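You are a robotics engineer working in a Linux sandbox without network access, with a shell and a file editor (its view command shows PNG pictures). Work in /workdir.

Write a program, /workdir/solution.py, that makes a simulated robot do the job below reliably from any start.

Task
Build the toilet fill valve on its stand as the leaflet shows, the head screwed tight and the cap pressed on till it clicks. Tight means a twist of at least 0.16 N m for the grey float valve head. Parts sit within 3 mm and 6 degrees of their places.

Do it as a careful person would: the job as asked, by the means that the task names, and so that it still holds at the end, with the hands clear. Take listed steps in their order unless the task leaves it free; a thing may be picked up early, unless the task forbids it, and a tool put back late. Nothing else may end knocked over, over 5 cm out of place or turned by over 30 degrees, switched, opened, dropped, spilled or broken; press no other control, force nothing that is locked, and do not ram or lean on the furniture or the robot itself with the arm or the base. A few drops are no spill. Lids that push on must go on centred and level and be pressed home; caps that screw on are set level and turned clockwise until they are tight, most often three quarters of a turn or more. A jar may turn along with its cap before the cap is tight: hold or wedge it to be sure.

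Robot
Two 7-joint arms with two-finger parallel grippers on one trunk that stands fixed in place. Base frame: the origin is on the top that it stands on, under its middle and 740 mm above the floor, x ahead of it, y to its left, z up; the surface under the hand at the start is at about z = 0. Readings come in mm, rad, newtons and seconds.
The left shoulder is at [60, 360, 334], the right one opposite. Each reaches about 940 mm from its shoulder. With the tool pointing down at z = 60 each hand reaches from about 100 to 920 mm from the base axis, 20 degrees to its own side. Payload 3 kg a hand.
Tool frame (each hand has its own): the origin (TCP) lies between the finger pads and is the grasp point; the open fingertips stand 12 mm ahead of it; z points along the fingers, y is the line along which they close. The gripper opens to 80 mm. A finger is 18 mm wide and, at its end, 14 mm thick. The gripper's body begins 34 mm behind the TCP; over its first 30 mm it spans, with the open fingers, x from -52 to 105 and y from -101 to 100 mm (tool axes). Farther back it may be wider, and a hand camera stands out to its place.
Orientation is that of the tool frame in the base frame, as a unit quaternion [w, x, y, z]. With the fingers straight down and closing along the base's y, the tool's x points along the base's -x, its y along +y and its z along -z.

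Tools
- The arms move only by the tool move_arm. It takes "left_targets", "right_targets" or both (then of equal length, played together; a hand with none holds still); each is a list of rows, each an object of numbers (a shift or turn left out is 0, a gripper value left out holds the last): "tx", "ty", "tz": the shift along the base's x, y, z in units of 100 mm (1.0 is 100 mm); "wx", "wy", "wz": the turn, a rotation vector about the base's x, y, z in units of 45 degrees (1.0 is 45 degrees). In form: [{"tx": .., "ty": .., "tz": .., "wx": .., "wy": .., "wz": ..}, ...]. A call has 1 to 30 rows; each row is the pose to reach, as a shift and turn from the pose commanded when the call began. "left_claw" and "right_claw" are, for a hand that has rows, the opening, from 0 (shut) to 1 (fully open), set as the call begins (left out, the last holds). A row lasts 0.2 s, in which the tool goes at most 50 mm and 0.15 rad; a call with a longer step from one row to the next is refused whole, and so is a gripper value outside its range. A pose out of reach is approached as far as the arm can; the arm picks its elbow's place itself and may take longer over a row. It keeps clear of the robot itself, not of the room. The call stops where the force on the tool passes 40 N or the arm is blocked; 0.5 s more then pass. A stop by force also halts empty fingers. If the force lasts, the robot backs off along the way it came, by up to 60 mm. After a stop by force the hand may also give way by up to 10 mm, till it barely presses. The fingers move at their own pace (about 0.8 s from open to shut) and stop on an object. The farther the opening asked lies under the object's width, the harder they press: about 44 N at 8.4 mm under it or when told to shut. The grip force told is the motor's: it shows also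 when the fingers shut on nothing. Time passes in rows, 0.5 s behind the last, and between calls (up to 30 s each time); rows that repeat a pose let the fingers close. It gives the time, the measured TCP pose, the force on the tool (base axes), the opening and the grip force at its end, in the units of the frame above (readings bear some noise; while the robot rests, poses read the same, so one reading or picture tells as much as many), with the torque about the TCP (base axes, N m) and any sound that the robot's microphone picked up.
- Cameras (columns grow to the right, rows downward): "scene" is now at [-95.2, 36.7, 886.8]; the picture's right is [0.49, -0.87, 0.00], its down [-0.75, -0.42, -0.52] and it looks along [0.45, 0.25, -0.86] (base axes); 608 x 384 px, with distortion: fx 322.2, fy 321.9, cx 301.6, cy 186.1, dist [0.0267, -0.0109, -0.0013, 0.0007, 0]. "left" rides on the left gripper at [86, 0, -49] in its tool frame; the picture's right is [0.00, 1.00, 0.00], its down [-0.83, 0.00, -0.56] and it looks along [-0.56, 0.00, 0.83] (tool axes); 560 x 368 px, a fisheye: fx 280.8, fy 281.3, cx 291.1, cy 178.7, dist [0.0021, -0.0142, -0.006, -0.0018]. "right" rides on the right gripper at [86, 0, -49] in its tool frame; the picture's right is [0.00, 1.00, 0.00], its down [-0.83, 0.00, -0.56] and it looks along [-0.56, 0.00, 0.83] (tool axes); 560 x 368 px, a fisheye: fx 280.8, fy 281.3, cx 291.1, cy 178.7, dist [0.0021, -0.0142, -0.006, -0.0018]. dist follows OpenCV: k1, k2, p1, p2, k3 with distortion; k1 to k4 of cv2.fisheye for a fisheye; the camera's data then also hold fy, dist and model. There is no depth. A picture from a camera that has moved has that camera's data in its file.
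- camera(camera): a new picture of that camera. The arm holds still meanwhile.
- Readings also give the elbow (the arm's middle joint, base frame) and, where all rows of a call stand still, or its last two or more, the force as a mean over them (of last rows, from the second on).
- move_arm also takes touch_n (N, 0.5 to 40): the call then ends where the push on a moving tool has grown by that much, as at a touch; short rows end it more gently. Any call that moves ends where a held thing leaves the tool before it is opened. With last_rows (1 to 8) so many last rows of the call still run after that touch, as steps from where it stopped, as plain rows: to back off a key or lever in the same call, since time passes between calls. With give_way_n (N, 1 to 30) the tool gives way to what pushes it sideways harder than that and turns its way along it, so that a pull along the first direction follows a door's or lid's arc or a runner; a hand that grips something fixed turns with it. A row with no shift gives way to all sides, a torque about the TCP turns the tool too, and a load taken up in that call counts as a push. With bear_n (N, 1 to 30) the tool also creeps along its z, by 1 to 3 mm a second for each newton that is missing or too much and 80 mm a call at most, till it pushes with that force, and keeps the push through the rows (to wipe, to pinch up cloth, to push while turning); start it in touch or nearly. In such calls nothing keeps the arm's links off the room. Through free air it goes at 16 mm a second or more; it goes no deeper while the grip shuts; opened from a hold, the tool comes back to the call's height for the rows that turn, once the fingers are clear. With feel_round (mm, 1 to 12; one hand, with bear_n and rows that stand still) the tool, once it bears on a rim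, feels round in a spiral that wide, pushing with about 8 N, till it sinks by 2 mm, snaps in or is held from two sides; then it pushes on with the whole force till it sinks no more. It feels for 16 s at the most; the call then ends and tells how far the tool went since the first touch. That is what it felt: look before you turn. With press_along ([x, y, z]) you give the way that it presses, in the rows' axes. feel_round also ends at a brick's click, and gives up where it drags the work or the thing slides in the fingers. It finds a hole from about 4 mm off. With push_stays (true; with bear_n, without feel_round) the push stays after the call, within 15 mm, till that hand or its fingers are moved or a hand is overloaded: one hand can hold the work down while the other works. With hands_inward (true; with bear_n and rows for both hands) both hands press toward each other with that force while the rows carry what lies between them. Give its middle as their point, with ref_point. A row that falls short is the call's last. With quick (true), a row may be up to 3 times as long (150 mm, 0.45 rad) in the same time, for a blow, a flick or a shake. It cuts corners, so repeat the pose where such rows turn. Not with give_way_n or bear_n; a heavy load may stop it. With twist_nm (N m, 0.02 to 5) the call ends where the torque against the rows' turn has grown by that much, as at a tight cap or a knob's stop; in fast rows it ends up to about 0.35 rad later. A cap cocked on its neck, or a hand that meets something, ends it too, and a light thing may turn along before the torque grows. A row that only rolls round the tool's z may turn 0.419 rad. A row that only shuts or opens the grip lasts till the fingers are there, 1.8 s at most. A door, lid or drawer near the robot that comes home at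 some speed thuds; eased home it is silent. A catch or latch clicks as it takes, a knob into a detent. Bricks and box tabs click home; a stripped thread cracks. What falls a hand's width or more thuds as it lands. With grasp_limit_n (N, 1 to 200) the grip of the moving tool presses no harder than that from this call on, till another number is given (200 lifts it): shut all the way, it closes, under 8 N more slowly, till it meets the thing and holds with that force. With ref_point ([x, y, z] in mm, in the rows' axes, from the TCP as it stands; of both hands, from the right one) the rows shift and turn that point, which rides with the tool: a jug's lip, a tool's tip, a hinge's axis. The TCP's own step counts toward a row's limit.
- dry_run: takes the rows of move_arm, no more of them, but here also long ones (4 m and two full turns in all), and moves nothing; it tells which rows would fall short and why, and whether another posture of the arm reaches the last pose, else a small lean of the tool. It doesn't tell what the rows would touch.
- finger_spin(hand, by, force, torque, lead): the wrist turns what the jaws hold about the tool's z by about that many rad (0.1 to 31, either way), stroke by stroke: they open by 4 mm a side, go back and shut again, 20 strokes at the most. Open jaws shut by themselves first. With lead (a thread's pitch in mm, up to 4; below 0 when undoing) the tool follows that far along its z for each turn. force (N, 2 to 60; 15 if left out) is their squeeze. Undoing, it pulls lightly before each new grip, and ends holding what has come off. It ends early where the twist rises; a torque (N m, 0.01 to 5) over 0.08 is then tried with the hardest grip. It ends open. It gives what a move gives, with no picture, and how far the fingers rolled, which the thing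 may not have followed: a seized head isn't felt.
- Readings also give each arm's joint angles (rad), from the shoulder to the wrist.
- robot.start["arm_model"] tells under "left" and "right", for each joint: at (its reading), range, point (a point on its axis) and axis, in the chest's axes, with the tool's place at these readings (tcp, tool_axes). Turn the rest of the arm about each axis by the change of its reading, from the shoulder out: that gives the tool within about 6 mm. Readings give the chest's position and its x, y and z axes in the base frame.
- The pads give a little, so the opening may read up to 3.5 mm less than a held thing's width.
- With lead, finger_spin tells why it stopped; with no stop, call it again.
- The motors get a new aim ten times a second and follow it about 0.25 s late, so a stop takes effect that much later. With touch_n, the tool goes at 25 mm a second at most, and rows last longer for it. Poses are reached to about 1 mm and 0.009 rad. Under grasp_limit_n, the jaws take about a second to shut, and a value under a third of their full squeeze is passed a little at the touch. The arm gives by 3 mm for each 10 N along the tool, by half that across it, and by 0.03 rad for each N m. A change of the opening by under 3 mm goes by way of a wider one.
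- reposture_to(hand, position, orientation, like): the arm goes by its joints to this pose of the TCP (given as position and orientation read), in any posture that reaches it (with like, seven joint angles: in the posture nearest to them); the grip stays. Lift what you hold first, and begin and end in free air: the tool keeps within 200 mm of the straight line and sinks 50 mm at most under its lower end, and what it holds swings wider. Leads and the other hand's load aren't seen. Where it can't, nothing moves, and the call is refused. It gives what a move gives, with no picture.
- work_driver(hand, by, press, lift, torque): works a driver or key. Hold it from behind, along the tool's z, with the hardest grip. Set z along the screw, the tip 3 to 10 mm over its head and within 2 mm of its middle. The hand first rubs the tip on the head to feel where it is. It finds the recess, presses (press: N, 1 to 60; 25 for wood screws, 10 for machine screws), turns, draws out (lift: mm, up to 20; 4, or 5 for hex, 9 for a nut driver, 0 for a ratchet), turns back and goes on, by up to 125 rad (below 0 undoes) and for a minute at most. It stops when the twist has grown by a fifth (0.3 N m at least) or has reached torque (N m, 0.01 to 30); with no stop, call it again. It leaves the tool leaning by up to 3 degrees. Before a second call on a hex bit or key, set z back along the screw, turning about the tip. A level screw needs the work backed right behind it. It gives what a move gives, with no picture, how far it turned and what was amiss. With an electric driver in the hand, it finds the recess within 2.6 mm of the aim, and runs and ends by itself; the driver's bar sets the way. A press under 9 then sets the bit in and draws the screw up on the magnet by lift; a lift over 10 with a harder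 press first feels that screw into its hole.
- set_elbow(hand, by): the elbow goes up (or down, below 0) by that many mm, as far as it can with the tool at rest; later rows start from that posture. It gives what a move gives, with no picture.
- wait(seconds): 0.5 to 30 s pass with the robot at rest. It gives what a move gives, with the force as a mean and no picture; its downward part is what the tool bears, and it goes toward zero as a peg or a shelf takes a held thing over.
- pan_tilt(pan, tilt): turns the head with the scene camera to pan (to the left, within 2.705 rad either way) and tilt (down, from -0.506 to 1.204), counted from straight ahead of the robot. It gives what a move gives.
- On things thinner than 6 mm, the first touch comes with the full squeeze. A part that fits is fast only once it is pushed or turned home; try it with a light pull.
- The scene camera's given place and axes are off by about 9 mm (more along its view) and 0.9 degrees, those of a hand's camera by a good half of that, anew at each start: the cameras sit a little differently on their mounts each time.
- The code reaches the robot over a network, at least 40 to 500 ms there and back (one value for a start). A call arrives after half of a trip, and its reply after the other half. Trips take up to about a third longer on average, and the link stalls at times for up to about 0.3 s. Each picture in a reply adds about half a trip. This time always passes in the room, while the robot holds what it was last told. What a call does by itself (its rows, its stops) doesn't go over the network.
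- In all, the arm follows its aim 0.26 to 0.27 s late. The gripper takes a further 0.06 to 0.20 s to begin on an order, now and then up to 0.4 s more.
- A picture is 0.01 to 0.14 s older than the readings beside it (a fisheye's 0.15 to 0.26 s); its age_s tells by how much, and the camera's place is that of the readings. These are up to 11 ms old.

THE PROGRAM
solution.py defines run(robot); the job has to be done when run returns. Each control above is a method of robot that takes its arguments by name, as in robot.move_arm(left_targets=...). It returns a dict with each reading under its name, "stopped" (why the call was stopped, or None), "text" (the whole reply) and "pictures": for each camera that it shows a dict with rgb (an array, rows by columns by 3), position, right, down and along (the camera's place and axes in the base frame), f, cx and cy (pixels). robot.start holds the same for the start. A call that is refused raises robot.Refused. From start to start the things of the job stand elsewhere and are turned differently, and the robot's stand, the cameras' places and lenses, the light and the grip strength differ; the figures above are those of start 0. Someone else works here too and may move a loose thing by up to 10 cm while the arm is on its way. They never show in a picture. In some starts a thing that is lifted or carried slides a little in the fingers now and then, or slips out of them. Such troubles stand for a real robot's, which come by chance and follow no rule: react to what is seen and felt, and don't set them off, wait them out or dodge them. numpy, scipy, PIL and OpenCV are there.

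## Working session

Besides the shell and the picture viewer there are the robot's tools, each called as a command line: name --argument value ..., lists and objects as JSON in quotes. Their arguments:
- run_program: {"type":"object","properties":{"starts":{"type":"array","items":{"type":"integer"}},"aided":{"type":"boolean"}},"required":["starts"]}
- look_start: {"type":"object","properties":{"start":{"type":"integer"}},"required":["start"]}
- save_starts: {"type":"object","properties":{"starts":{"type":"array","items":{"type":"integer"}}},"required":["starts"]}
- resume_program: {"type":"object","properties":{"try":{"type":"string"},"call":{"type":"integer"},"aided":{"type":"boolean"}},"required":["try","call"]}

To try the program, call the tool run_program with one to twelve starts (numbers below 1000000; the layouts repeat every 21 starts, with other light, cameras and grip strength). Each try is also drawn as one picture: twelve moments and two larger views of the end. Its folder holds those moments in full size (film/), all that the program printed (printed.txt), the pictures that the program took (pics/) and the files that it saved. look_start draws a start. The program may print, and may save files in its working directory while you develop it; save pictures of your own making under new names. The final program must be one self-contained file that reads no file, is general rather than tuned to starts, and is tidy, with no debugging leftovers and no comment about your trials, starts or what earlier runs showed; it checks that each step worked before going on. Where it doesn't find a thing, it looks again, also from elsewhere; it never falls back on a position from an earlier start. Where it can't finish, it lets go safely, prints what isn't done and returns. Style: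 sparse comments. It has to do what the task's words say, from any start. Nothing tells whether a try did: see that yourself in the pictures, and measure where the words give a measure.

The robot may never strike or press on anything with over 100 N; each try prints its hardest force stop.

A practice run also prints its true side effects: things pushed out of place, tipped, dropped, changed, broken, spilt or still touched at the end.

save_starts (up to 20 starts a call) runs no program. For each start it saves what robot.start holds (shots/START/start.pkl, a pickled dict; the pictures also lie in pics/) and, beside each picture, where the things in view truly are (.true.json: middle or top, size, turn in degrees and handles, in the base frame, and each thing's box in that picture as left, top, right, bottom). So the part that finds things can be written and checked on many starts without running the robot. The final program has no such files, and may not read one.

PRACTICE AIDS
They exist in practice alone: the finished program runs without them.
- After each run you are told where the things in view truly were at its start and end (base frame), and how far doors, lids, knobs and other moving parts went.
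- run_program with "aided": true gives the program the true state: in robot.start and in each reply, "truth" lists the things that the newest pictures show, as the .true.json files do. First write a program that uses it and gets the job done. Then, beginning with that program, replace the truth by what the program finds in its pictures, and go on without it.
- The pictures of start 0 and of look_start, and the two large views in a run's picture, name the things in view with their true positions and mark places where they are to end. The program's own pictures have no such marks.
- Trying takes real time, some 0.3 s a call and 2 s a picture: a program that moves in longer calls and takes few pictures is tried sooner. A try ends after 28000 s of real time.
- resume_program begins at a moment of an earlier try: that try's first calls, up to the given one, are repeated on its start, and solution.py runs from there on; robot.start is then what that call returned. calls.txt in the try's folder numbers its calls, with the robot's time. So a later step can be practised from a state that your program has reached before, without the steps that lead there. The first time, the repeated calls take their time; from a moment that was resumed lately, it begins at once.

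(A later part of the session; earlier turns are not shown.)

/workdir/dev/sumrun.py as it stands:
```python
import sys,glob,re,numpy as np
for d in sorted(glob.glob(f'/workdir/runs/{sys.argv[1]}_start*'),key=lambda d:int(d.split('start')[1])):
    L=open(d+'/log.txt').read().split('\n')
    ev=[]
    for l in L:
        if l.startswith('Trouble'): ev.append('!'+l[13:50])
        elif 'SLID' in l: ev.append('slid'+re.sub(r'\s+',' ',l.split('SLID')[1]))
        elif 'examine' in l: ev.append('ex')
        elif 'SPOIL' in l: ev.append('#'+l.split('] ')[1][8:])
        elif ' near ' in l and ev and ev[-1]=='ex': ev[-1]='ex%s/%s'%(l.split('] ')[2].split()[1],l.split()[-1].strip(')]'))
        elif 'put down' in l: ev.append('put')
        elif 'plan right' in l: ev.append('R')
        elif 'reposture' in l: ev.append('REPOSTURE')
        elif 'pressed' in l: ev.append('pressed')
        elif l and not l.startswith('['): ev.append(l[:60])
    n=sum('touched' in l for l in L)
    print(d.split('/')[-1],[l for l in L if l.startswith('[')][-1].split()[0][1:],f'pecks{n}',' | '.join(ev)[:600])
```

run_program --starts '[0,1,10,13,16,19]' --aided true

```text
start 0: the program ran to its end; ended at 1551 s after 804 calls; force stops 0; side effects: none; picture: runs/027_start0/film.png
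truly, at the start (base frame, mm): yellow lock ring middle [370.0, 202.0, 7.0], turned -88.0 degrees; black float middle [386.0, 328.0, 22.0], turned -78.0 degrees; red diaphragm middle [232.0, 364.0, 10.0], turned -82.0 degrees; grey float valve head middle [405.0, 415.0, 19.0], turned -89.0 degrees; teal top cap middle [396.0, 496.0, 14.0], turned -81.0 degrees; fill valve leaflet middle [558.0, 307.0, 133.0], turned -89.0 degrees; mixer lever middle [249.0, -137.0, 128.0], turned -35.0 degrees; chrome dome middle [268.0, -110.0, 100.0], turned -35.0 degrees; mixer leaflet middle [547.0, -240.0, 133.0], turned -90.0 degrees
truly, at the end (base frame, mm): yellow lock ring middle [288.0, 180.0, 47.0], turned -79.0 degrees; black float middle [287.0, 180.0, 76.0], turned -102.0 degrees; grey float valve head middle [288.0, 180.0, 130.0], turned 5.0 degrees; teal top cap middle [288.0, 180.0, 155.0], turned -140.0 degrees; mixer lever middle [249.0, -137.0, 128.0], turned -35.0 degrees; chrome dome middle [268.0, -110.0, 100.0], turned -35.0 degrees; mixer leaflet middle [547.0, -240.0, 133.0], turned -90.0 degrees; new cartridge middle [357.0, -246.0, 33.0], turned -35.0 degrees; scrap tray middle [318.0, -365.0, 13.0], turned -90.0 degrees
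stopped on its way (stopped in row  The fill valve is built.

start 1: the program ran to its end; ended at 1296 s after 893 calls; force stops 0; side effects: none; picture: runs/027_start1/film.png
truly, at the start (base frame, mm): yellow lock ring middle [278.0, 323.0, 7.0], turned -95.0 degrees; black float middle [406.0, 278.0, 22.0], turned -103.0 degrees; red diaphragm middle [204.0, 274.0, 10.0], turned -65.0 degrees; grey float valve head middle [383.0, 367.0, 19.0], turned -71.0 degrees; teal top cap middle [296.0, 497.0, 14.0], turned -51.0 degrees; fill valve leaflet middle [565.0, 338.0, 133.0], turned -94.0 degrees; mixer leaflet middle [547.0, -240.0, 133.0], turned -90.0 degrees
truly, at the end (base frame, mm): yellow lock ring middle [288.0, 180.0, 47.0], turned -70.0 degrees; black float middle [289.0, 180.0, 76.0], turned 67.0 degrees; grey float valve head middle [288.0, 180.0, 130.0], turned -97.0 degrees; teal top cap middle [288.0, 180.0, 155.0], turned -115.0 degrees; mixer lever middle [249.0, -137.0, 128.0], turned -35.0 degrees; chrome dome middle [268.0, -110.0, 100.0], turned -35.0 degrees; mixer leaflet middle [547.0, -240.0, 133.0], turned -90.0 degrees; new cartridge middle [357.0, -246.0, 33.0], turned -35.0 degrees; scrap tray middle [318.0, -365.0, 13.0], turned -90.0 degrees
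top cap slipped out of the fingers. The fill valve is built.

start 10: the program ran to its end; ended at 1163 s after 727 calls; force stops 0; side effects: none; picture: runs/027_start10/film.png
truly, at the start (base frame, mm): yellow lock ring middle [226.0, 291.0, 7.0], turned -117.0 degrees; black float middle [389.0, 243.0, 22.0], turned -57.0 degrees; red diaphragm middle [227.0, 366.0, 10.0], turned -58.0 degrees; grey float valve head middle [398.0, 362.0, 19.0], turned -57.0 degrees; teal top cap middle [299.0, 450.0, 14.0], turned -82.0 degrees; fill valve leaflet middle [558.0, 350.0, 133.0], turned -91.0 degrees; mixer lever middle [249.0, -137.0, 128.0], turned -35.0 degrees; chrome dome middle [268.0, -110.0, 100.0], turned -35.0 degrees; mixer leaflet middle [547.0, -240.0, 133.0], turned -90.0 degrees
truly, at the end (base frame, mm): yellow lock ring middle [288.0, 180.0, 47.0], turned -124.0 degrees; black float middle [288.0, 180.0, 76.0], turned -136.0 degrees; grey float valve head middle [288.0, 180.0, 130.0], turned -80.0 degrees; teal top cap middle [288.0, 180.0, 155.0], turned -137.0 degrees; mixer lever middle [249.0, -137.0, 128.0], turned -35.0 degrees; chrome dome middle [268.0, -110.0, 100.0], turned -35.0 degrees; mixer leaflet middle [547.0, -240.0, 133.0], turned -90.0 degrees; new cartridge middle [357.0, -246.0, 33.0], turned -35.0 degrees; scrap tray middle [318.0, -365.0, 13.0], turned -90.0 degrees
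stopped on its way (stopped in row  The fill valve is built.

start 13: the program ran to its end; ended at 1076 s after 596 calls; force stops 0; side effects: none; picture: runs/027_start13/film.png
truly, at the start (base frame, mm): yellow lock ring middle [371.0, 252.0, 7.0], turned -87.0 degrees; black float middle [377.0, 336.0, 22.0], turned -93.0 degrees; red diaphragm middle [308.0, 382.0, 10.0], turned -120.0 degrees; grey float valve head middle [380.0, 455.0, 19.0], turned -91.0 degrees; teal top cap middle [231.0, 359.0, 14.0], turned -76.0 degrees; fill valve leaflet middle [541.0, 336.0, 133.0], turned -92.0 degrees; mixer leaflet middle [547.0, -240.0, 133.0], turned -90.0 degrees; mixer lever middle [249.0, -137.0, 128.0], turned -35.0 degrees; chrome dome middle [268.0, -110.0, 100.0], turned -35.0 degrees
truly, at the end (base frame, mm): yellow lock ring middle [288.0, 180.0, 47.0], turned -76.0 degrees; black float middle [287.0, 181.0, 76.0], turned 160.0 degrees; grey float valve head middle [288.0, 180.0, 130.0], turned -137.0 degrees; teal top cap middle [288.0, 180.0, 155.0], turned -100.0 degrees; mixer lever middle [249.0, -137.0, 128.0], turned -35.0 degrees; chrome dome middle [268.0, -110.0, 100.0], turned -35.0 degrees; mixer leaflet middle [547.0, -240.0, 133.0], turned -90.0 degrees; new cartridge middle [357.0, -246.0, 33.0], turned -35.0 degrees; scrap tray middle [318.0, -365.0, 13.0], turned -90.0 degrees
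et something on their way to the to The fill valve is built.

start 16: the program ran to its end; ended at 985 s after 582 calls; force stops 0; side effects: none; picture: runs/027_start16/film.png
truly, at the start (base frame, mm): yellow lock ring middle [201.0, 184.0, 7.0], turned -68.0 degrees; black float middle [377.0, 259.0, 22.0], turned -91.0 degrees; red diaphragm middle [286.0, 434.0, 10.0], turned -88.0 degrees; grey float valve head middle [372.0, 356.0, 19.0], turned -94.0 degrees; teal top cap middle [311.0, 516.0, 14.0], turned -61.0 degrees; fill valve leaflet middle [552.0, 331.0, 133.0], turned -97.0 degrees; mixer leaflet middle [547.0, -240.0, 133.0], turned -90.0 degrees; mixer lever middle [249.0, -137.0, 128.0], turned -35.0 degrees; chrome dome middle [268.0, -110.0, 100.0], turned -35.0 degrees
truly, at the end (base frame, mm): yellow lock ring middle [288.0, 180.0, 47.0], turned -54.0 degrees; black float middle [288.0, 180.0, 76.0], turned -96.0 degrees; grey float valve head middle [288.0, 180.0, 130.0], turned -117.0 degrees; teal top cap middle [288.0, 180.0, 155.0], turned -92.0 degrees; mixer lever middle [249.0, -137.0, 128.0], turned -35.0 degrees; chrome dome middle [268.0, -110.0, 100.0], turned -35.0 degrees; mixer leaflet middle [547.0, -240.0, 133.0], turned -90.0 degrees; new cartridge middle [357.0, -246.0, 33.0], turned -35.0 degrees; scrap tray middle [318.0, -365.0, 13.0], turned -90.0 degrees
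 stopped on its way (out of reach). The fill valve is built.

start 19: the program ran to its end; ended at 865 s after 539 calls; force stops 0; side effects: none; picture: runs/027_start19/film.png
truly, at the start (base frame, mm): yellow lock ring middle [285.0, 312.0, 7.0], turned -116.0 degrees; black float middle [376.0, 296.0, 22.0], turned -103.0 degrees; red diaphragm middle [222.0, 333.0, 10.0], turned -107.0 degrees; grey float valve head middle [380.0, 385.0, 19.0], turned -104.0 degrees; teal top cap middle [341.0, 501.0, 14.0], turned -84.0 degrees; fill valve leaflet middle [541.0, 343.0, 133.0], turned -95.0 degrees; mixer lever middle [249.0, -137.0, 128.0], turned -35.0 degrees; chrome dome middle [268.0, -110.0, 100.0], turned -35.0 degrees; mixer leaflet middle [547.0, -240.0, 133.0], turned -90.0 degrees
truly, at the end (base frame, mm): yellow lock ring middle [288.0, 180.0, 47.0], turned -78.0 degrees; black float middle [288.0, 179.0, 76.0], turned -115.0 degrees; grey float valve head middle [288.0, 180.0, 130.0], turned 168.0 degrees; teal top cap middle [288.0, 180.0, 155.0], turned -107.0 degrees; mixer lever middle [249.0, -137.0, 128.0], turned -35.0 degrees; chrome dome middle [268.0, -110.0, 100.0], turned -35.0 degrees; mixer leaflet middle [547.0, -240.0, 133.0], turned -90.0 degrees; new cartridge middle [357.0, -246.0, 33.0], turned -35.0 degrees; scrap tray middle [318.0, -365.0, 13.0], turned -90.0 degrees
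 stopped on its way (out of reach). The fill valve is built.
```

```bash
cd /workdir; sed -i 's/\[:600\])$/[:1100])/' dev/sumrun.py; python3 dev/sumrun.py 027; grep -h -B2 -A1 -E "stopped on|met some" runs/027_start*/log.txt | grep -v survey | cut -c1-210
```

```text
027_start0 1543s pecks5 # way lock ring | #lock ring 1 | put | ex90/90 | put | #float 2 | ex90/180 | !float is no longer where it was seen. | ex180/180 | !float is no longer where it was seen. | ex180/180 | put | ex90/90 | put | ex0/0 | put | #valve head 1 | ex90/90 | put | ex0/0 | !e is no room to put the diaphragm dow | #diaphragm 1 | !left arm stopped on its way (out of r | !left arm stopped on its way (out of r | !left arm stopped on its way (out of r | ex0/0 | put | ex90/90 | !left arm stopped on its way (stopped  | put | #top cap 2 | ex180/180 | put | ex90/90 | !left arm stopped on its way (stopped  | ex90/90 | put | ex0/0 | The fill valve is built.
027_start1 1290s pecks5 put | #lock ring 1 | ex90/90 | put | ex90/90 | put | ex90/90 | put | ex90/90 | !lock ring slipped out of the fingers. | ex0/0 | put | !left arm stopped on its way (out of r | #float 2 | !left arm stopped on its way (out of r | ex90/90 | !float slipped out of the fingers. | ex180/180 | !left arm stopped on its way (stopped  | put | ex90/90 | put | ex90/90 | put | ex90/90 | put | !left arm stopped on its way (out of r | ex0/0 | !fingers met something on their way to | #valve head 1 | ex0/0 | # way diaphragm | #diaphragm 1 | R | R | put | !top cap slipped out of the fingers. | #top cap 2 | ex0/0 | The fill valve is built.
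027_start10 1156s pecks5 !e is no room to put the lock ring dow | #lock ring 1 | !left arm stopped on its way (out of r | ex0/0 | put | ex90/90 | put | #float 2 | ex90/90 | !left arm stopped on its way (stopped  | !1 steps farther than a row can; nothi | ex90/90 | put | ex0/0 | !left arm stopped on its way (stopped  | #valve head 1 | ex0/0 | put | #diaphragm 1 | ex122/122 | put | ex122/122 | put | ex0/0 | !left arm stopped on its way (stopped  | put | #top cap 2 | ex90/90 | put | ex0/0 | The fill valve is built.
027_start13 1068s pecks5 # way lock ring | #lock ring 1 | put | ex90/90 | put | #float 2 | ex90/90 | !left arm stopped on its way (stopped  | put | ex0/0 | put | #valve head 1 | ex90/90 | !left arm stopped on its way (stopped  | ex90/90 | put | ex0/0 | !left arm stopped on its way (stopped  | #diaphragm 1 | !left arm stopped on its way (out of r | ex0/0 | !fingers met something on their way to | #top cap 2 | ex0/0 | The fill valve is built.
027_start16 978s pecks5 put | #lock ring 1 | ex90/90 | put | ex90/90 | put | ex0/180 | !left arm stopped on its way (out of r | #float 2 | ex0/0 | !fingers met something on their way to | #valve head 1 | ex0/0 | !left arm stopped on its way (stopped  | #diaphragm 1 | !left arm stopped on its way (out of r | !left arm stopped on its way (out of r | ex0/0 | put | !left arm stopped on its way (out of r | #top cap 2 | ex90/90 | put | ex0/0 | The fill valve is built.
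027_start19 859s pecks5 # way lock ring | #lock ring 1 | # way float | #float 2 | put | #valve head 1 | ex90/90 | put | ex0/0 | put | #diaphragm 1 | !left arm stopped on its way (out of r | ex122/122 | put | ex0/0 | put | !left arm stopped on its way (out of r | #top cap 2 | ex90/90 | put | !left arm stopped on its way (out of r | ex0/0 | The fill valve is built.
[973s p63] plan left [ 265.13  417.56   35.   -119.33   12.  ] 80 43.49
Trouble: the left arm stopped on its way (out of reach).
[983s p63] recover [273.3 431.5 187.4] [ 380.3 -250.2  380.3]
[1004s p64] plan left [265.01 417.8   35.   -29.25 -16.  ] 80 28.1
Trouble: the left arm stopped on its way (out of reach).
[1013s p64] recover [284.1 408.2 130.3] [ 379.3 -250.1  379.9]
--
[1032s p65] plan left [265.12 417.78  35.     0.73 -16.  ] 80 16.92
[1044s p66] plan left [265.12 417.78  35.    60.73 -16.  ] 80 28.0
Trouble: the left arm stopped on its way (out of reach).
[1049s p66] recover [275.7 435.2 147.3] [ 379.6 -250.2  379.7]
--
[1231s p81] grip 42.7 [-0.1 -0.7 -0.1] [0.42 0.53 0.3 ] -90
[1235s p81] plan left [319.83 509.96  21.53 -60.   -55.  ] 58.8 0
Trouble: the left arm stopped on its way (stopped in row 7 (left hand): the arm was blocked (forearm on something outside); the commanded pose is now the measured one).
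[1241s p81] recover [342.5 473.6  96.4] [ 380.4 -249.7  379.7]
--
[1376s p88] near [358.34 414.45] 279.53 90 0.44 0.96 [([358.0, 414.0, 22.0], 90)]
[1376s p88] plan left [358.4  414.1   21.4   99.53  33.  ] 58.8 0
Trouble: the left arm stopped on its way (stopped in row 8 (left hand): the arm was blocked (forearm on something outside); the commanded pose is now the measured one).
[1383s p88] recover [365.8 390.   90.6] [ 380.4 -249.7  379.8]
--
[391s p38] plan left [ 152.05   83.85   35.   -116.57   12.  ] 80 45.66
Trouble: the left arm stopped on its way (out of reach).
[402s p39] recover [158.   92.9 133.9] [ 380.2 -249.7  379.6]
--
[420s p40] plan left [ 152.37   84.34   35.   -146.48   12.  ] 80 19.83
[432s p41] plan left [ 152.37   84.34   85.   -116.48   12.  ] 80 45.9
Trouble: the left arm stopped on its way (out of reach).
[436s p41] recover [158.8  93.2 159.3] [ 380.1 -249.9  379.6]
--
[570s p52] grip 52.7 [ 0.9 -0.6 -0.3] [ 0.69 -0.12 -0.66] -180
[574s p52] plan left [163.25  76.31  29.95 -70.   -55.  ] 69.4 0
Trouble: the left arm stopped on its way (stopped in row 7 (left hand): the arm was blocked (hand on something outside); the commanded pose is now the measured one).
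[581s p52] recover [173.5  43.   86.1] [ 380.1 -249.7  380. ]
--
[758s p64] plan left [ 162.22   77.27   31.88 -115.    -55.  ] 69.4 0
[769s p64] put down [0.18 0.03 0.12] True
Trouble: the left arm stopped on its way (out of reach).
[772s p64] recover [151.5  53.6  49.8] [ 380.1 -249.7  380. ]
--
[858s p73] plan left [387.33 365.59  28.97  75.98  33.  ] 59 0
[865s p74] near [386.32 368.65] 0 0 0.43 0.75 [([386.0, 367.0, 19.0], 0)]
Trouble: the fingers met something on their way to the valve head.
[867s p74] recover [383.2 358.4  45.1] [ 380.1 -249.7  380. ]
--
[83s p9] plan left [272.51 326.81  35.   -53.88 -16.  ] 80 26.13
Trouble: the left arm stopped on its way (out of reach).
[92s p9] recover [284.2 309.4 114.1] [ 380.4 -249.8  380.8]
--
[297s p27] near [161.57  77.48] 290.38 90 0.5 0.82 [([162.0, 77.0, 27.0], 90)]
[297s p27] plan left [162.7   74.42  27.72 -69.62 -53.  ] 69.4 0
Trouble: the left arm stopped on its way (stopped in row 7 (left hand): the arm was blocked (hand on something outside); the commanded pose is now the measured one).
[306s p27] recover [168.1  40.8  74.3] [ 380.4 -249.9  379.4]
--
[494s p42] plan left [398.54 362.09  28.97  60.35  33.  ] 53 3.14
[501s p43] near [397.43 361.13] 0 0 0.45 0.62 [([398.0, 362.0, 19.0], 0)]
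Trouble: the left arm stopped on its way (stopped in row 1 (left hand): the arm was blocked (forearm on something outside); the commanded pose is now the measured one).
[503s p43] recover [385.6 341.5  62. ] [ 380.4 -249.8  380.5]
--
[986s p75] in hand [-0.1  -0.18 -0.52] 0.66 43.1 (array([0.7, 0.5, 0.3]), 0)
[990s p75] plan left [323.96 502.8   23.15 -60.   -55.  ] 59 0
Trouble: the left arm stopped on its way (stopped in row 8 (left hand): the arm was blocked (forearm on something outside); the commanded pose is now the measured one).
[996s p75] recover [344.  465.8  57.2] [ 380.4 -249.8  380.4]
--
[256s p23] grip 52.8 [-0.2  0.4 -0.2] [0.65 0.9  0.03] -90
[260s p23] plan left [162.52  78.32  32.56 -70.   -55.  ] 69.4 0
Trouble: the left arm stopped on its way (stopped in row 6 (left hand): the arm was blocked (hand on something outside); the commanded pose is now the measured one).
[270s p23] recover [175.2  39.   72.5] [ 380.1 -250.7  380.2]
--
[457s p37] near [288.8  549.82] 307.87 90 0.42 0.78 [([288.0, 550.0, 22.0], 90)]
[457s p37] plan left [290.79 547.26  23.1  -52.13 -58.  ] 58.8 0
Trouble: the left arm stopped on its way (stopped in row 7 (left hand): the arm was blocked; the commanded pose is now the measured one).
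[467s p37] recover [316.  513.6  52.8] [ 380.5 -249.9  380.4]
--
[806s p52] plan left [307.64 381.52  22.47 109.97  33.  ] 27 0
Trouble: the left arm stopped on its way (stopped in row 7 (left hand): the arm was blocked (forearm on something outside); the commanded pose is now the measured one).
[815s p52] recover [316.5 356.7  77.1] [ 380.3 -250.1  380.4]
--
[835s p53] plan left [ 307.83  379.83   35.   -100.43   12.  ] 80 32.94
Trouble: the left arm stopped on its way (out of reach).
[844s p53] recover [309.2 388.5 182.1] [ 379.5 -251.   380.1]
--
[955s p62] plan left [ 231.19  359.16   21.97 -135.28   33.  ] 59 0
[964s p63] near [231.5  359.69] 0 0 0.72 1.0 [([231.0, 359.0, 14.0], 0)]
Trouble: the fingers met something on their way to the top cap.
[970s p63] recover [236.6 364.5  32.4] [ 379.8 -250.3  380. ]
--
[271s p25] plan left [377.29 258.27  36.97 -62.78  33.  ] 63 42.64
Trouble: the left arm stopped on its way (out of reach).
[278s p25] recover [366.4 280.8 183.8] [ 381.9 -249.   377.8]
--
[362s p34] plan left [371.77 356.1   28.97  74.28  33.  ] 59 0
[369s p35] near [371.4  355.57] 0 0 0.45 0.73 [([372.0, 356.0, 19.0], 0)]
Trouble: the fingers met something on their way to the valve head.
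[372s p35] recover [367.  343.3  49.6] [ 378.1 -251.1  381.5]
--
[616s p46] plan left [285.51 432.9   22.47 122.91  33.  ] 27 0
[624s p47] near [285.6  433.76] 0 0 0.82 1.0 [([286.0, 434.0, 10.0], 0)]
Trouble: the left arm stopped on its way (stopped in row 1 (left hand): the arm was blocked (forearm on something outside); the commanded pose is now the measured one).
[626s p47] recover [296.7 415.2  56.3] [ 380.5 -250.9  380.4]
--
[644s p48] plan left [286.73 430.01  35.   -87.84  12.  ] 80 43.47
Trouble: the left arm stopped on its way (out of reach).
[651s p48] recover [286.4 440.5 201.2] [ 379.1 -250.1  380. ]
[669s p49] plan left [ 286.93  430.12   35.   -117.83   12.  ] 80 22.11
Trouble: the left arm stopped on its way (out of reach).
[678s p49] recover [292.4 439.6 147.8] [ 380.4 -249.7  379. ]
--
[829s p61] plan left [317.63 508.69  35.   -15.01  12.  ] 80 39.1
Trouble: the left arm stopped on its way (out of reach).
[834s p61] recover [307.2 510.9 209.8] [ 380.6 -249.6  380.2]
--
[500s p40] plan left [ 172.2    77.03   35.   -113.37   12.  ] 80 32.47
Trouble: the left arm stopped on its way (out of reach).
[508s p40] recover [176.5  85.9 191.4] [ 379.7 -250.7  380.3]
--
[695s p56] plan left [287.3  551.07  35.    -4.95  12.  ] 80 39.6
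Trouble: the left arm stopped on its way (out of reach).
[700s p56] recover [277.1 551.8 209.6] [ 379.6 -250.7  380.2]
--
[772s p61] plan left [296.05 534.14  35.    -8.58  12.  ] 80 43.14
Trouble: the left arm stopped on its way (out of reach).
[777s p61] recover [287.  536.5 215.3] [ 380.2 -250.4  380.3]
```

```bash
cd /workdir && f() { grep -v -E "survey|35\. .* 80 |85\. .* 80 " runs/027_start$1/log.txt | awk -v a=$2 -v b=$3 '{t=substr($1,2)+0; if ($1 ~ /^\[/) on=(t>=a && t<=b); if (on) print}' | cut -c1-150; }; f 1 60 300 | grep -v near; echo; f 1 560 770 | grep -v near; echo; f 0 290 450; echo;  f 10 300 330
```

```text
[62s p8] SPOILED lock ring 1
[82s p11] examine 2 (0, 0.19) (90, 0.56)
[82s p11] plan left [251.03 597.53  26.8   71.09   0.  ] 30.0 0
[92s p12] grip 13.8 [-0.1 -0.2  0. ] [ 0.88 -0.95  0.7 ] None
[96s p12] plan left [ 162.61   78.09   27.5  -160.      0.13] 30.23 2.97
[111s p12] put down [-1.01  0.51  0.3 ] False
[138s p15] examine 2 (0, 0.19) (90, 0.61)
[138s p15] plan left [165.68  78.43  16.4  -70.25   0.  ] 48.8 2.01
[150s p16] grip 32.8 [ 0.1 -0.5  0.4] [-0.21  0.44  0.2 ] None
[154s p16] plan left [162.61  78.09  16.6  -70.    -0.09] 48.85 2.34
[161s p16] put down [0.09 0.21 0.4 ] False
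[187s p19] examine 2 (0, 0.18) (90, 0.54)
[187s p19] plan left [165.3   79.5   16.4  -71.06   0.  ] 48.8 3.15
[200s p20] grip 32.7 [ 0.7 -0.3  0. ] [ 0.17 -0.77 -0.3 ] None
[203s p20] plan left [162.61  78.09  16.1  -70.    -0.17] 48.81 1.97
[212s p20] put down [-1.31  0.51 -0.1 ] True
[236s p23] examine 2 (0, 0.16) (90, 0.6)
[236s p23] plan left [ 160.37   79.58   16.97 -249.39   33.  ] 48.8 0
[251s p24] grip 33.3 [ 0.  -0.4 -0.5] [ 0.09 -0.27  0.43] -90
[255s p24] plan left [163.5   77.67  19.6  -25.   -55.  ] 48.8 0
[260s p24] SOUND heard: thud
Trouble: the lock ring slipped out of the fingers.
[260s p24] recover [185.3  57.3 185.6] [ 379.5 -250.4  380.5]
[286s p26] inspect lock ring [-0.28  1.37 -1.77  2.14  3.69] 0.15 0.0 [([155.0, 54.0, 7.0], 0)]

[570s p52] grip 52.7 [ 0.9 -0.6 -0.3] [ 0.69 -0.12 -0.66] -180
[574s p52] plan left [163.25  76.31  29.95 -70.   -55.  ] 69.4 0
Trouble: the left arm stopped on its way (stopped in row 7 (left hand): the arm was blocked (hand on something outside); the commanded pose is now the
[581s p52] recover [173.5  43.   86.1] [ 380.1 -249.7  380. ]
[583s p52] plan left [164.32  77.29  29.95 -25.   -55.  ] 69.4 0
[592s p52] put down [0.38 0.01 0.45] False
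[636s p55] examine 2 (0, 0.23) (90, 0.57) (180, 0.24)
[636s p55] plan left [ 162.63   77.68   47.4  -114.97    0.  ] 60.2 2.55
[650s p56] grip 43.7 [-1.   0.5  1. ] [-0.39 -0.12  0.4 ] None
[654s p56] plan left [162.61  78.09  47.8  -70.     0.22] 60.24 3.94
[663s p56] put down [-0.31 -0.29  0.2 ] True
[690s p59] examine 2 (0, 0.25) (90, 0.55) (180, 0.21)
[690s p59] plan left [162.19  77.57  47.4  -70.02   0.  ] 60.2 2.6
[702s p60] grip 44.0 [-0.3  0.4 -0.8] [ 0.65 -0.09  0.3 ] None
[705s p60] plan left [162.61  78.09  47.7  -70.    -0.19] 60.27 2.11
[712s p60] put down [-0.21  0.31  0.8 ] False
[742s p63] examine 2 (0, 0.22) (90, 0.54) (180, 0.24)
[742s p63] plan left [159.9   77.81  27.77  20.56  12.  ] 69.4 0
[754s p64] grip 52.7 [ 0.   0.  -0.1] [ 0.05 -0.26  0.83] -90
[758s p64] plan left [ 162.22   77.27   31.88 -115.    -55.  ] 69.4 0
[769s p64] put down [0.18 0.03 0.12] True
Trouble: the left arm stopped on its way (out of reach).

[332s p29] examine 2 (0, 0.23) (90, 0.2) (180, 0.37)
[332s p29] near [326.16 602.86] 0 180 0.37 0.33 [([326.0, 603.0, 22.0], 180)]
[332s p29] plan left [327.22 598.    23.31 -77.62 -58.  ] 69.4 0
[345s p30] near [326.41 602.47] 0 180 0.42 0.59 [([326.0, 603.0, 22.0], 180)]
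[354s p30] grip 52.7 [ 0.6 -0.1  0.1] [ 0.33 -0.11  0.59] 180
[358s p30] plan left [291.04 551.37  31.98 130.    33.  ] 69.4 0
[376s p30] put down [-0.04 -0.87  1.02] True
[409s p33] examine 2 (0, 0.14) (90, 0.42) (180, 0.19)
[409s p33] near [291.88 553.72] 129.58 90 0.42 0.61 [([292.0, 554.0, 27.0], 90)]
[409s p33] plan left [290.52 555.36  27.77 -50.42  12.  ] 69.4 0
[418s p34] near [293.39 553.03] 130.85 90 0.38 0.87 [([292.0, 554.0, 27.0], 90)]
[427s p34] grip 53.1 [0.2 0.1 0.1] [-0.03 -0.07  0.73] -90
[431s p34] plan left [290.35 552.19  31.81 -50.   -55.  ] 69.4 0
[442s p34] put down [1.05 0.31 0.39] False

[306s p27] recover [168.1  40.8  74.3] [ 380.4 -249.9  379.4]
Trouble: row 1 steps farther than a row can; nothing moved.
```

```bash
cd /workdir; ls; ls dev src; wc -l src/*.py; cat src/10_shapes.py
```

```text
dev
pics
runs
shots
solution.py
src
start0
dev:
ba.py
base.py
cal012.pkl
cal012b.pkl
cam.py
crop.py
dbg.py
drysum.py
layouts.py
lib.py
mk.py
mont.py
ortho.py
p003.npy
prof
resume.py
src_v1
src_v2
sumrun.py
t_bench.py
t_cal.py
t_cls.py
t_cls2.py
t_det.py
t_det2.py
t_hyp.py
t_ly.py
t_maps.py
t_near.py
t_near2.py
t_over.py
t_plan.py
t_prof.py
t_prof2.py
t_prof3.py
t_rcal.py
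t_side.py
t_spots.py
t_stand.py
t_tint.py
x_aim.py
x_drop.py
x_lean.py
x_post.py
x_right.py
x_run.py
x_seal.py
x_spoil.py
x_stuck.py

src:
10_shapes.py
20_vision.py
30_hand.py
40_bench.py
50_job.py
  156 src/10_shapes.py
  269 src/20_vision.py
  182 src/30_hand.py
  158 src/40_bench.py
  536 src/50_job.py
 1301 total
"""Builds the toilet fill valve: lock ring, float, head, diaphragm and cap, in that order.

Lengths are in mm. A hand's pose is (x, y, z, yaw, pitch), its angles in degrees: at 0, 0 the
fingers point down and the camera looks ahead; a positive pitch lowers the camera.
"""
from contextlib import suppress

import cv2
import numpy as np
from scipy.optimize import least_squares
from scipy.spatial.transform import Rotation

UP = np.array([0.0, 0.0, 1.0])
FLAT = np.array([1.0, 1.0, 0.0])


class Trouble(Exception):
    """A step did not go as it should."""


class Slipped(Trouble):
    """The part is no longer in the fingers."""


def unit(v):
    return v / (np.linalg.norm(v, axis=-1, keepdims=True) + 1e-12)


def ramp(v, low, high):
    return np.clip((v - low) / (high - low), 0, 1)


def wrap(angle):
    return (angle + 180) % 360 - 180


def bearing(v):
    return np.degrees(np.arctan2(v[1], v[0]))


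def heading(angle):
    return np.array([np.cos(np.radians(angle)), np.sin(np.radians(angle)), 0.0])


def turn(vector):
    return cv2.Rodrigues(np.asarray(vector, float))[0]


def frame(yaw, pitch):
    """Axes of a thing that is turned about the vertical and then tipped about its own y."""
    return turn(UP * np.radians(yaw)) @ turn([0, np.radians(pitch), 0])


def tool_axes(yaw, pitch):
    return frame(yaw, 180 - pitch)


def tilt_of(axes):
    return np.degrees(np.arccos(np.clip(axes[2, 2], -1, 1)))


def box_corners(low, high):
    return np.array(np.meshgrid(*zip(low, high))).reshape(3, -1).T


class Lathed:
    """A round thing, given by its profile of (radius, height) points."""

    def __init__(self, profile):
        self.profile = np.array(profile, float)
        self.radius, self.height = self.profile.max(0)
        self.r0, self.z0 = self.profile[:-1].T
        dr, dz = np.diff(self.profile, axis=0).T
        self.dz = np.where(dz == 0, 1e-3, dz)
        self.slope = dr / self.dz

    def depth(self, eye, points):
        """Distance from the eye to the thing along the rays through the points."""
        d = unit(points - eye)
        r = self.r0 + self.slope * (eye[2] - self.z0)
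        k = self.slope * d[:, 2:]
        a = (d[:, :2] ** 2).sum(1)[:, None] - k * k
        b = (d[:, :2] @ eye[:2])[:, None] - r * k
        square = b * b - a * (eye[:2] @ eye[:2] - r * r)
        root = np.sqrt(np.abs(square))
        t = np.stack([-b - root, -b + root]) / (a + 1e-15)
        along = (eye[2] + t * d[:, 2:] - self.z0) / self.dz
        return np.where((square > 0) & (along >= 0) & (along <= 1) & (t > 0), t, np.inf).min((0, 2))

    def edges(self, eye):
        """Visible edge points, their outward normals, and which of them lie on the outline."""
        start, reach = np.arctan2(eye[1], eye[0]), np.hypot(*eye[:2]) + 1e-6
        points, tangents = [], []
        for r, z in self.profile[self.profile[:, 0] > 0]:
            a = start + np.linspace(0, 2 * np.pi, int(12 + 2 * r), endpoint=False)
            points.append(np.c_[r * np.cos(a), r * np.sin(a), z + 0 * a])
            tangents.append(np.c_[-np.sin(a), np.cos(a), 0 * a])
        for r, z, dz, k in zip(self.r0, self.z0, self.dz, self.slope):
            cosine = (r + k * (eye[2] - z)) / reach
            if abs(cosine) < 1 and abs(dz) > 3:
                s = np.linspace(0, dz, int(abs(dz) / 2.5) + 2)[1:-1, None]
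                for a in start + np.arccos(cosine) * np.array([1, -1]):
                    out = np.array([np.cos(a), np.sin(a), 0])
                    points.append(out * r + UP * z + s * (out * k + UP))
                    tangents.append(out * k + UP + 0 * s)
        points, tangents = np.vstack(points), np.vstack(tangents)
        normals = unit(np.cross(tangents, points - eye))
        one, other = (self.depth(eye, points + s * normals) for s in (0.25, -0.25))
        normals[other > one] *= -1
        far = np.maximum(one, other)
        seen = far > np.linalg.norm(points - eye, axis=1) - 0.7
        return points[seen], normals[seen], np.isinf(far[seen])


class Part(Lathed):
    def __init__(self, name, colour, profile, width, tips, waist, rim, seat, rests):
        super().__init__(profile)
        self.name, self.colour = name, colour
        self.outline = "grey" if colour == "black" else colour  # gloss makes black look grey
        self.width = width  # where it is gripped when upright
        self.tips = tips    # height of the fingertips over its foot when it is gripped upright
        self.waist = waist  # height of the TCP over its foot when it is gripped otherwise
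        self.rim = rim      # height of the edge that its foot has to pass on the way to its seat
        self.seat = seat    # height of its foot in the finished valve
        self.rests = rests  # tilts at which it can lie on the bench

    def lying(self, x, y, yaw, tilt):
        """Foot and axes of the part at rest on the bench with its middle over x, y."""
        axes = frame(yaw, tilt)
        r, z = self.profile.T
        lowest = (z * axes[2, 2] - r * abs(axes[2, 0])).min()
        return np.array([x, y, -lowest]) - axes[:, 2] * FLAT * self.height / 2, axes


RING = Part("lock ring", "yellow",
            [(11.5, 0), (16.4, 0), (16.4, 14), (11.5, 14), (10.3, 12.7), (10.3, 1.3), (11.5, 0)],
            width=33, tips=3, waist=7, rim=125, seat=40, rests=(0, 90))
FLOAT = Part("float", "black",
             [(11.6, 0), (22.6, 0), (26.5, 4.4), (26.6, 30), (26.7, 33.5), (23.8, 42), (11.2, 44.2), (11.6, 0)],
             width=53, tips=22, waist=24, rim=125, seat=54, rests=(0, 90, 180))
HEAD = Part("valve head", "grey",
            [(0, 17.5), (10.3, 17.5), (10.3, 0), (14, 0), (14, 15), (21.4, 15), (21.4, 30), (18, 30),
             (18, 37.5), (15, 37.5), (15, 32.5), (2.7, 32.5), (0, 32.5)],
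            width=43, tips=14, waist=22, rim=125, seat=111, rests=(0, 67, 90, 180))
DIAPHRAGM = Part("diaphragm", "red",
                 [(0, 0), (13.7, 0), (14.4, 0.7), (14.4, 4.2), (5.7, 4.5), (5.7, 18), (5, 19), (0, 19)],
                 width=11, tips=7.5, waist=2, rim=148.5, seat=143.5, rests=(0, 122, 180))
CAP = Part("top cap", "teal",
           [(0, 24), (18.5, 24), (18.5, 0), (21.4, 0), (21.4, 25), (19, 27.3), (0, 27.3)],
           width=43, tips=7, waist=14, rim=148.5, seat=141, rests=(0, 90, 180))
PARTS = (RING, FLOAT, HEAD, DIAPHRAGM, CAP)

STEM = Lathed([(20, 9), (20, 14), (13.5, 14), (13.5, 40), (9.9, 40), (9.9, 123.1), (8.5, 125), (5.8, 125),
               (5.8, 60), (0, 60)])
BASE_PLATE = (42.1, 62.2, 1.9, 2.9)  # half sizes, heights of the near and far edges
WHITE_PLATE = (37.9, 43.9, 7.2, 7.4)
```

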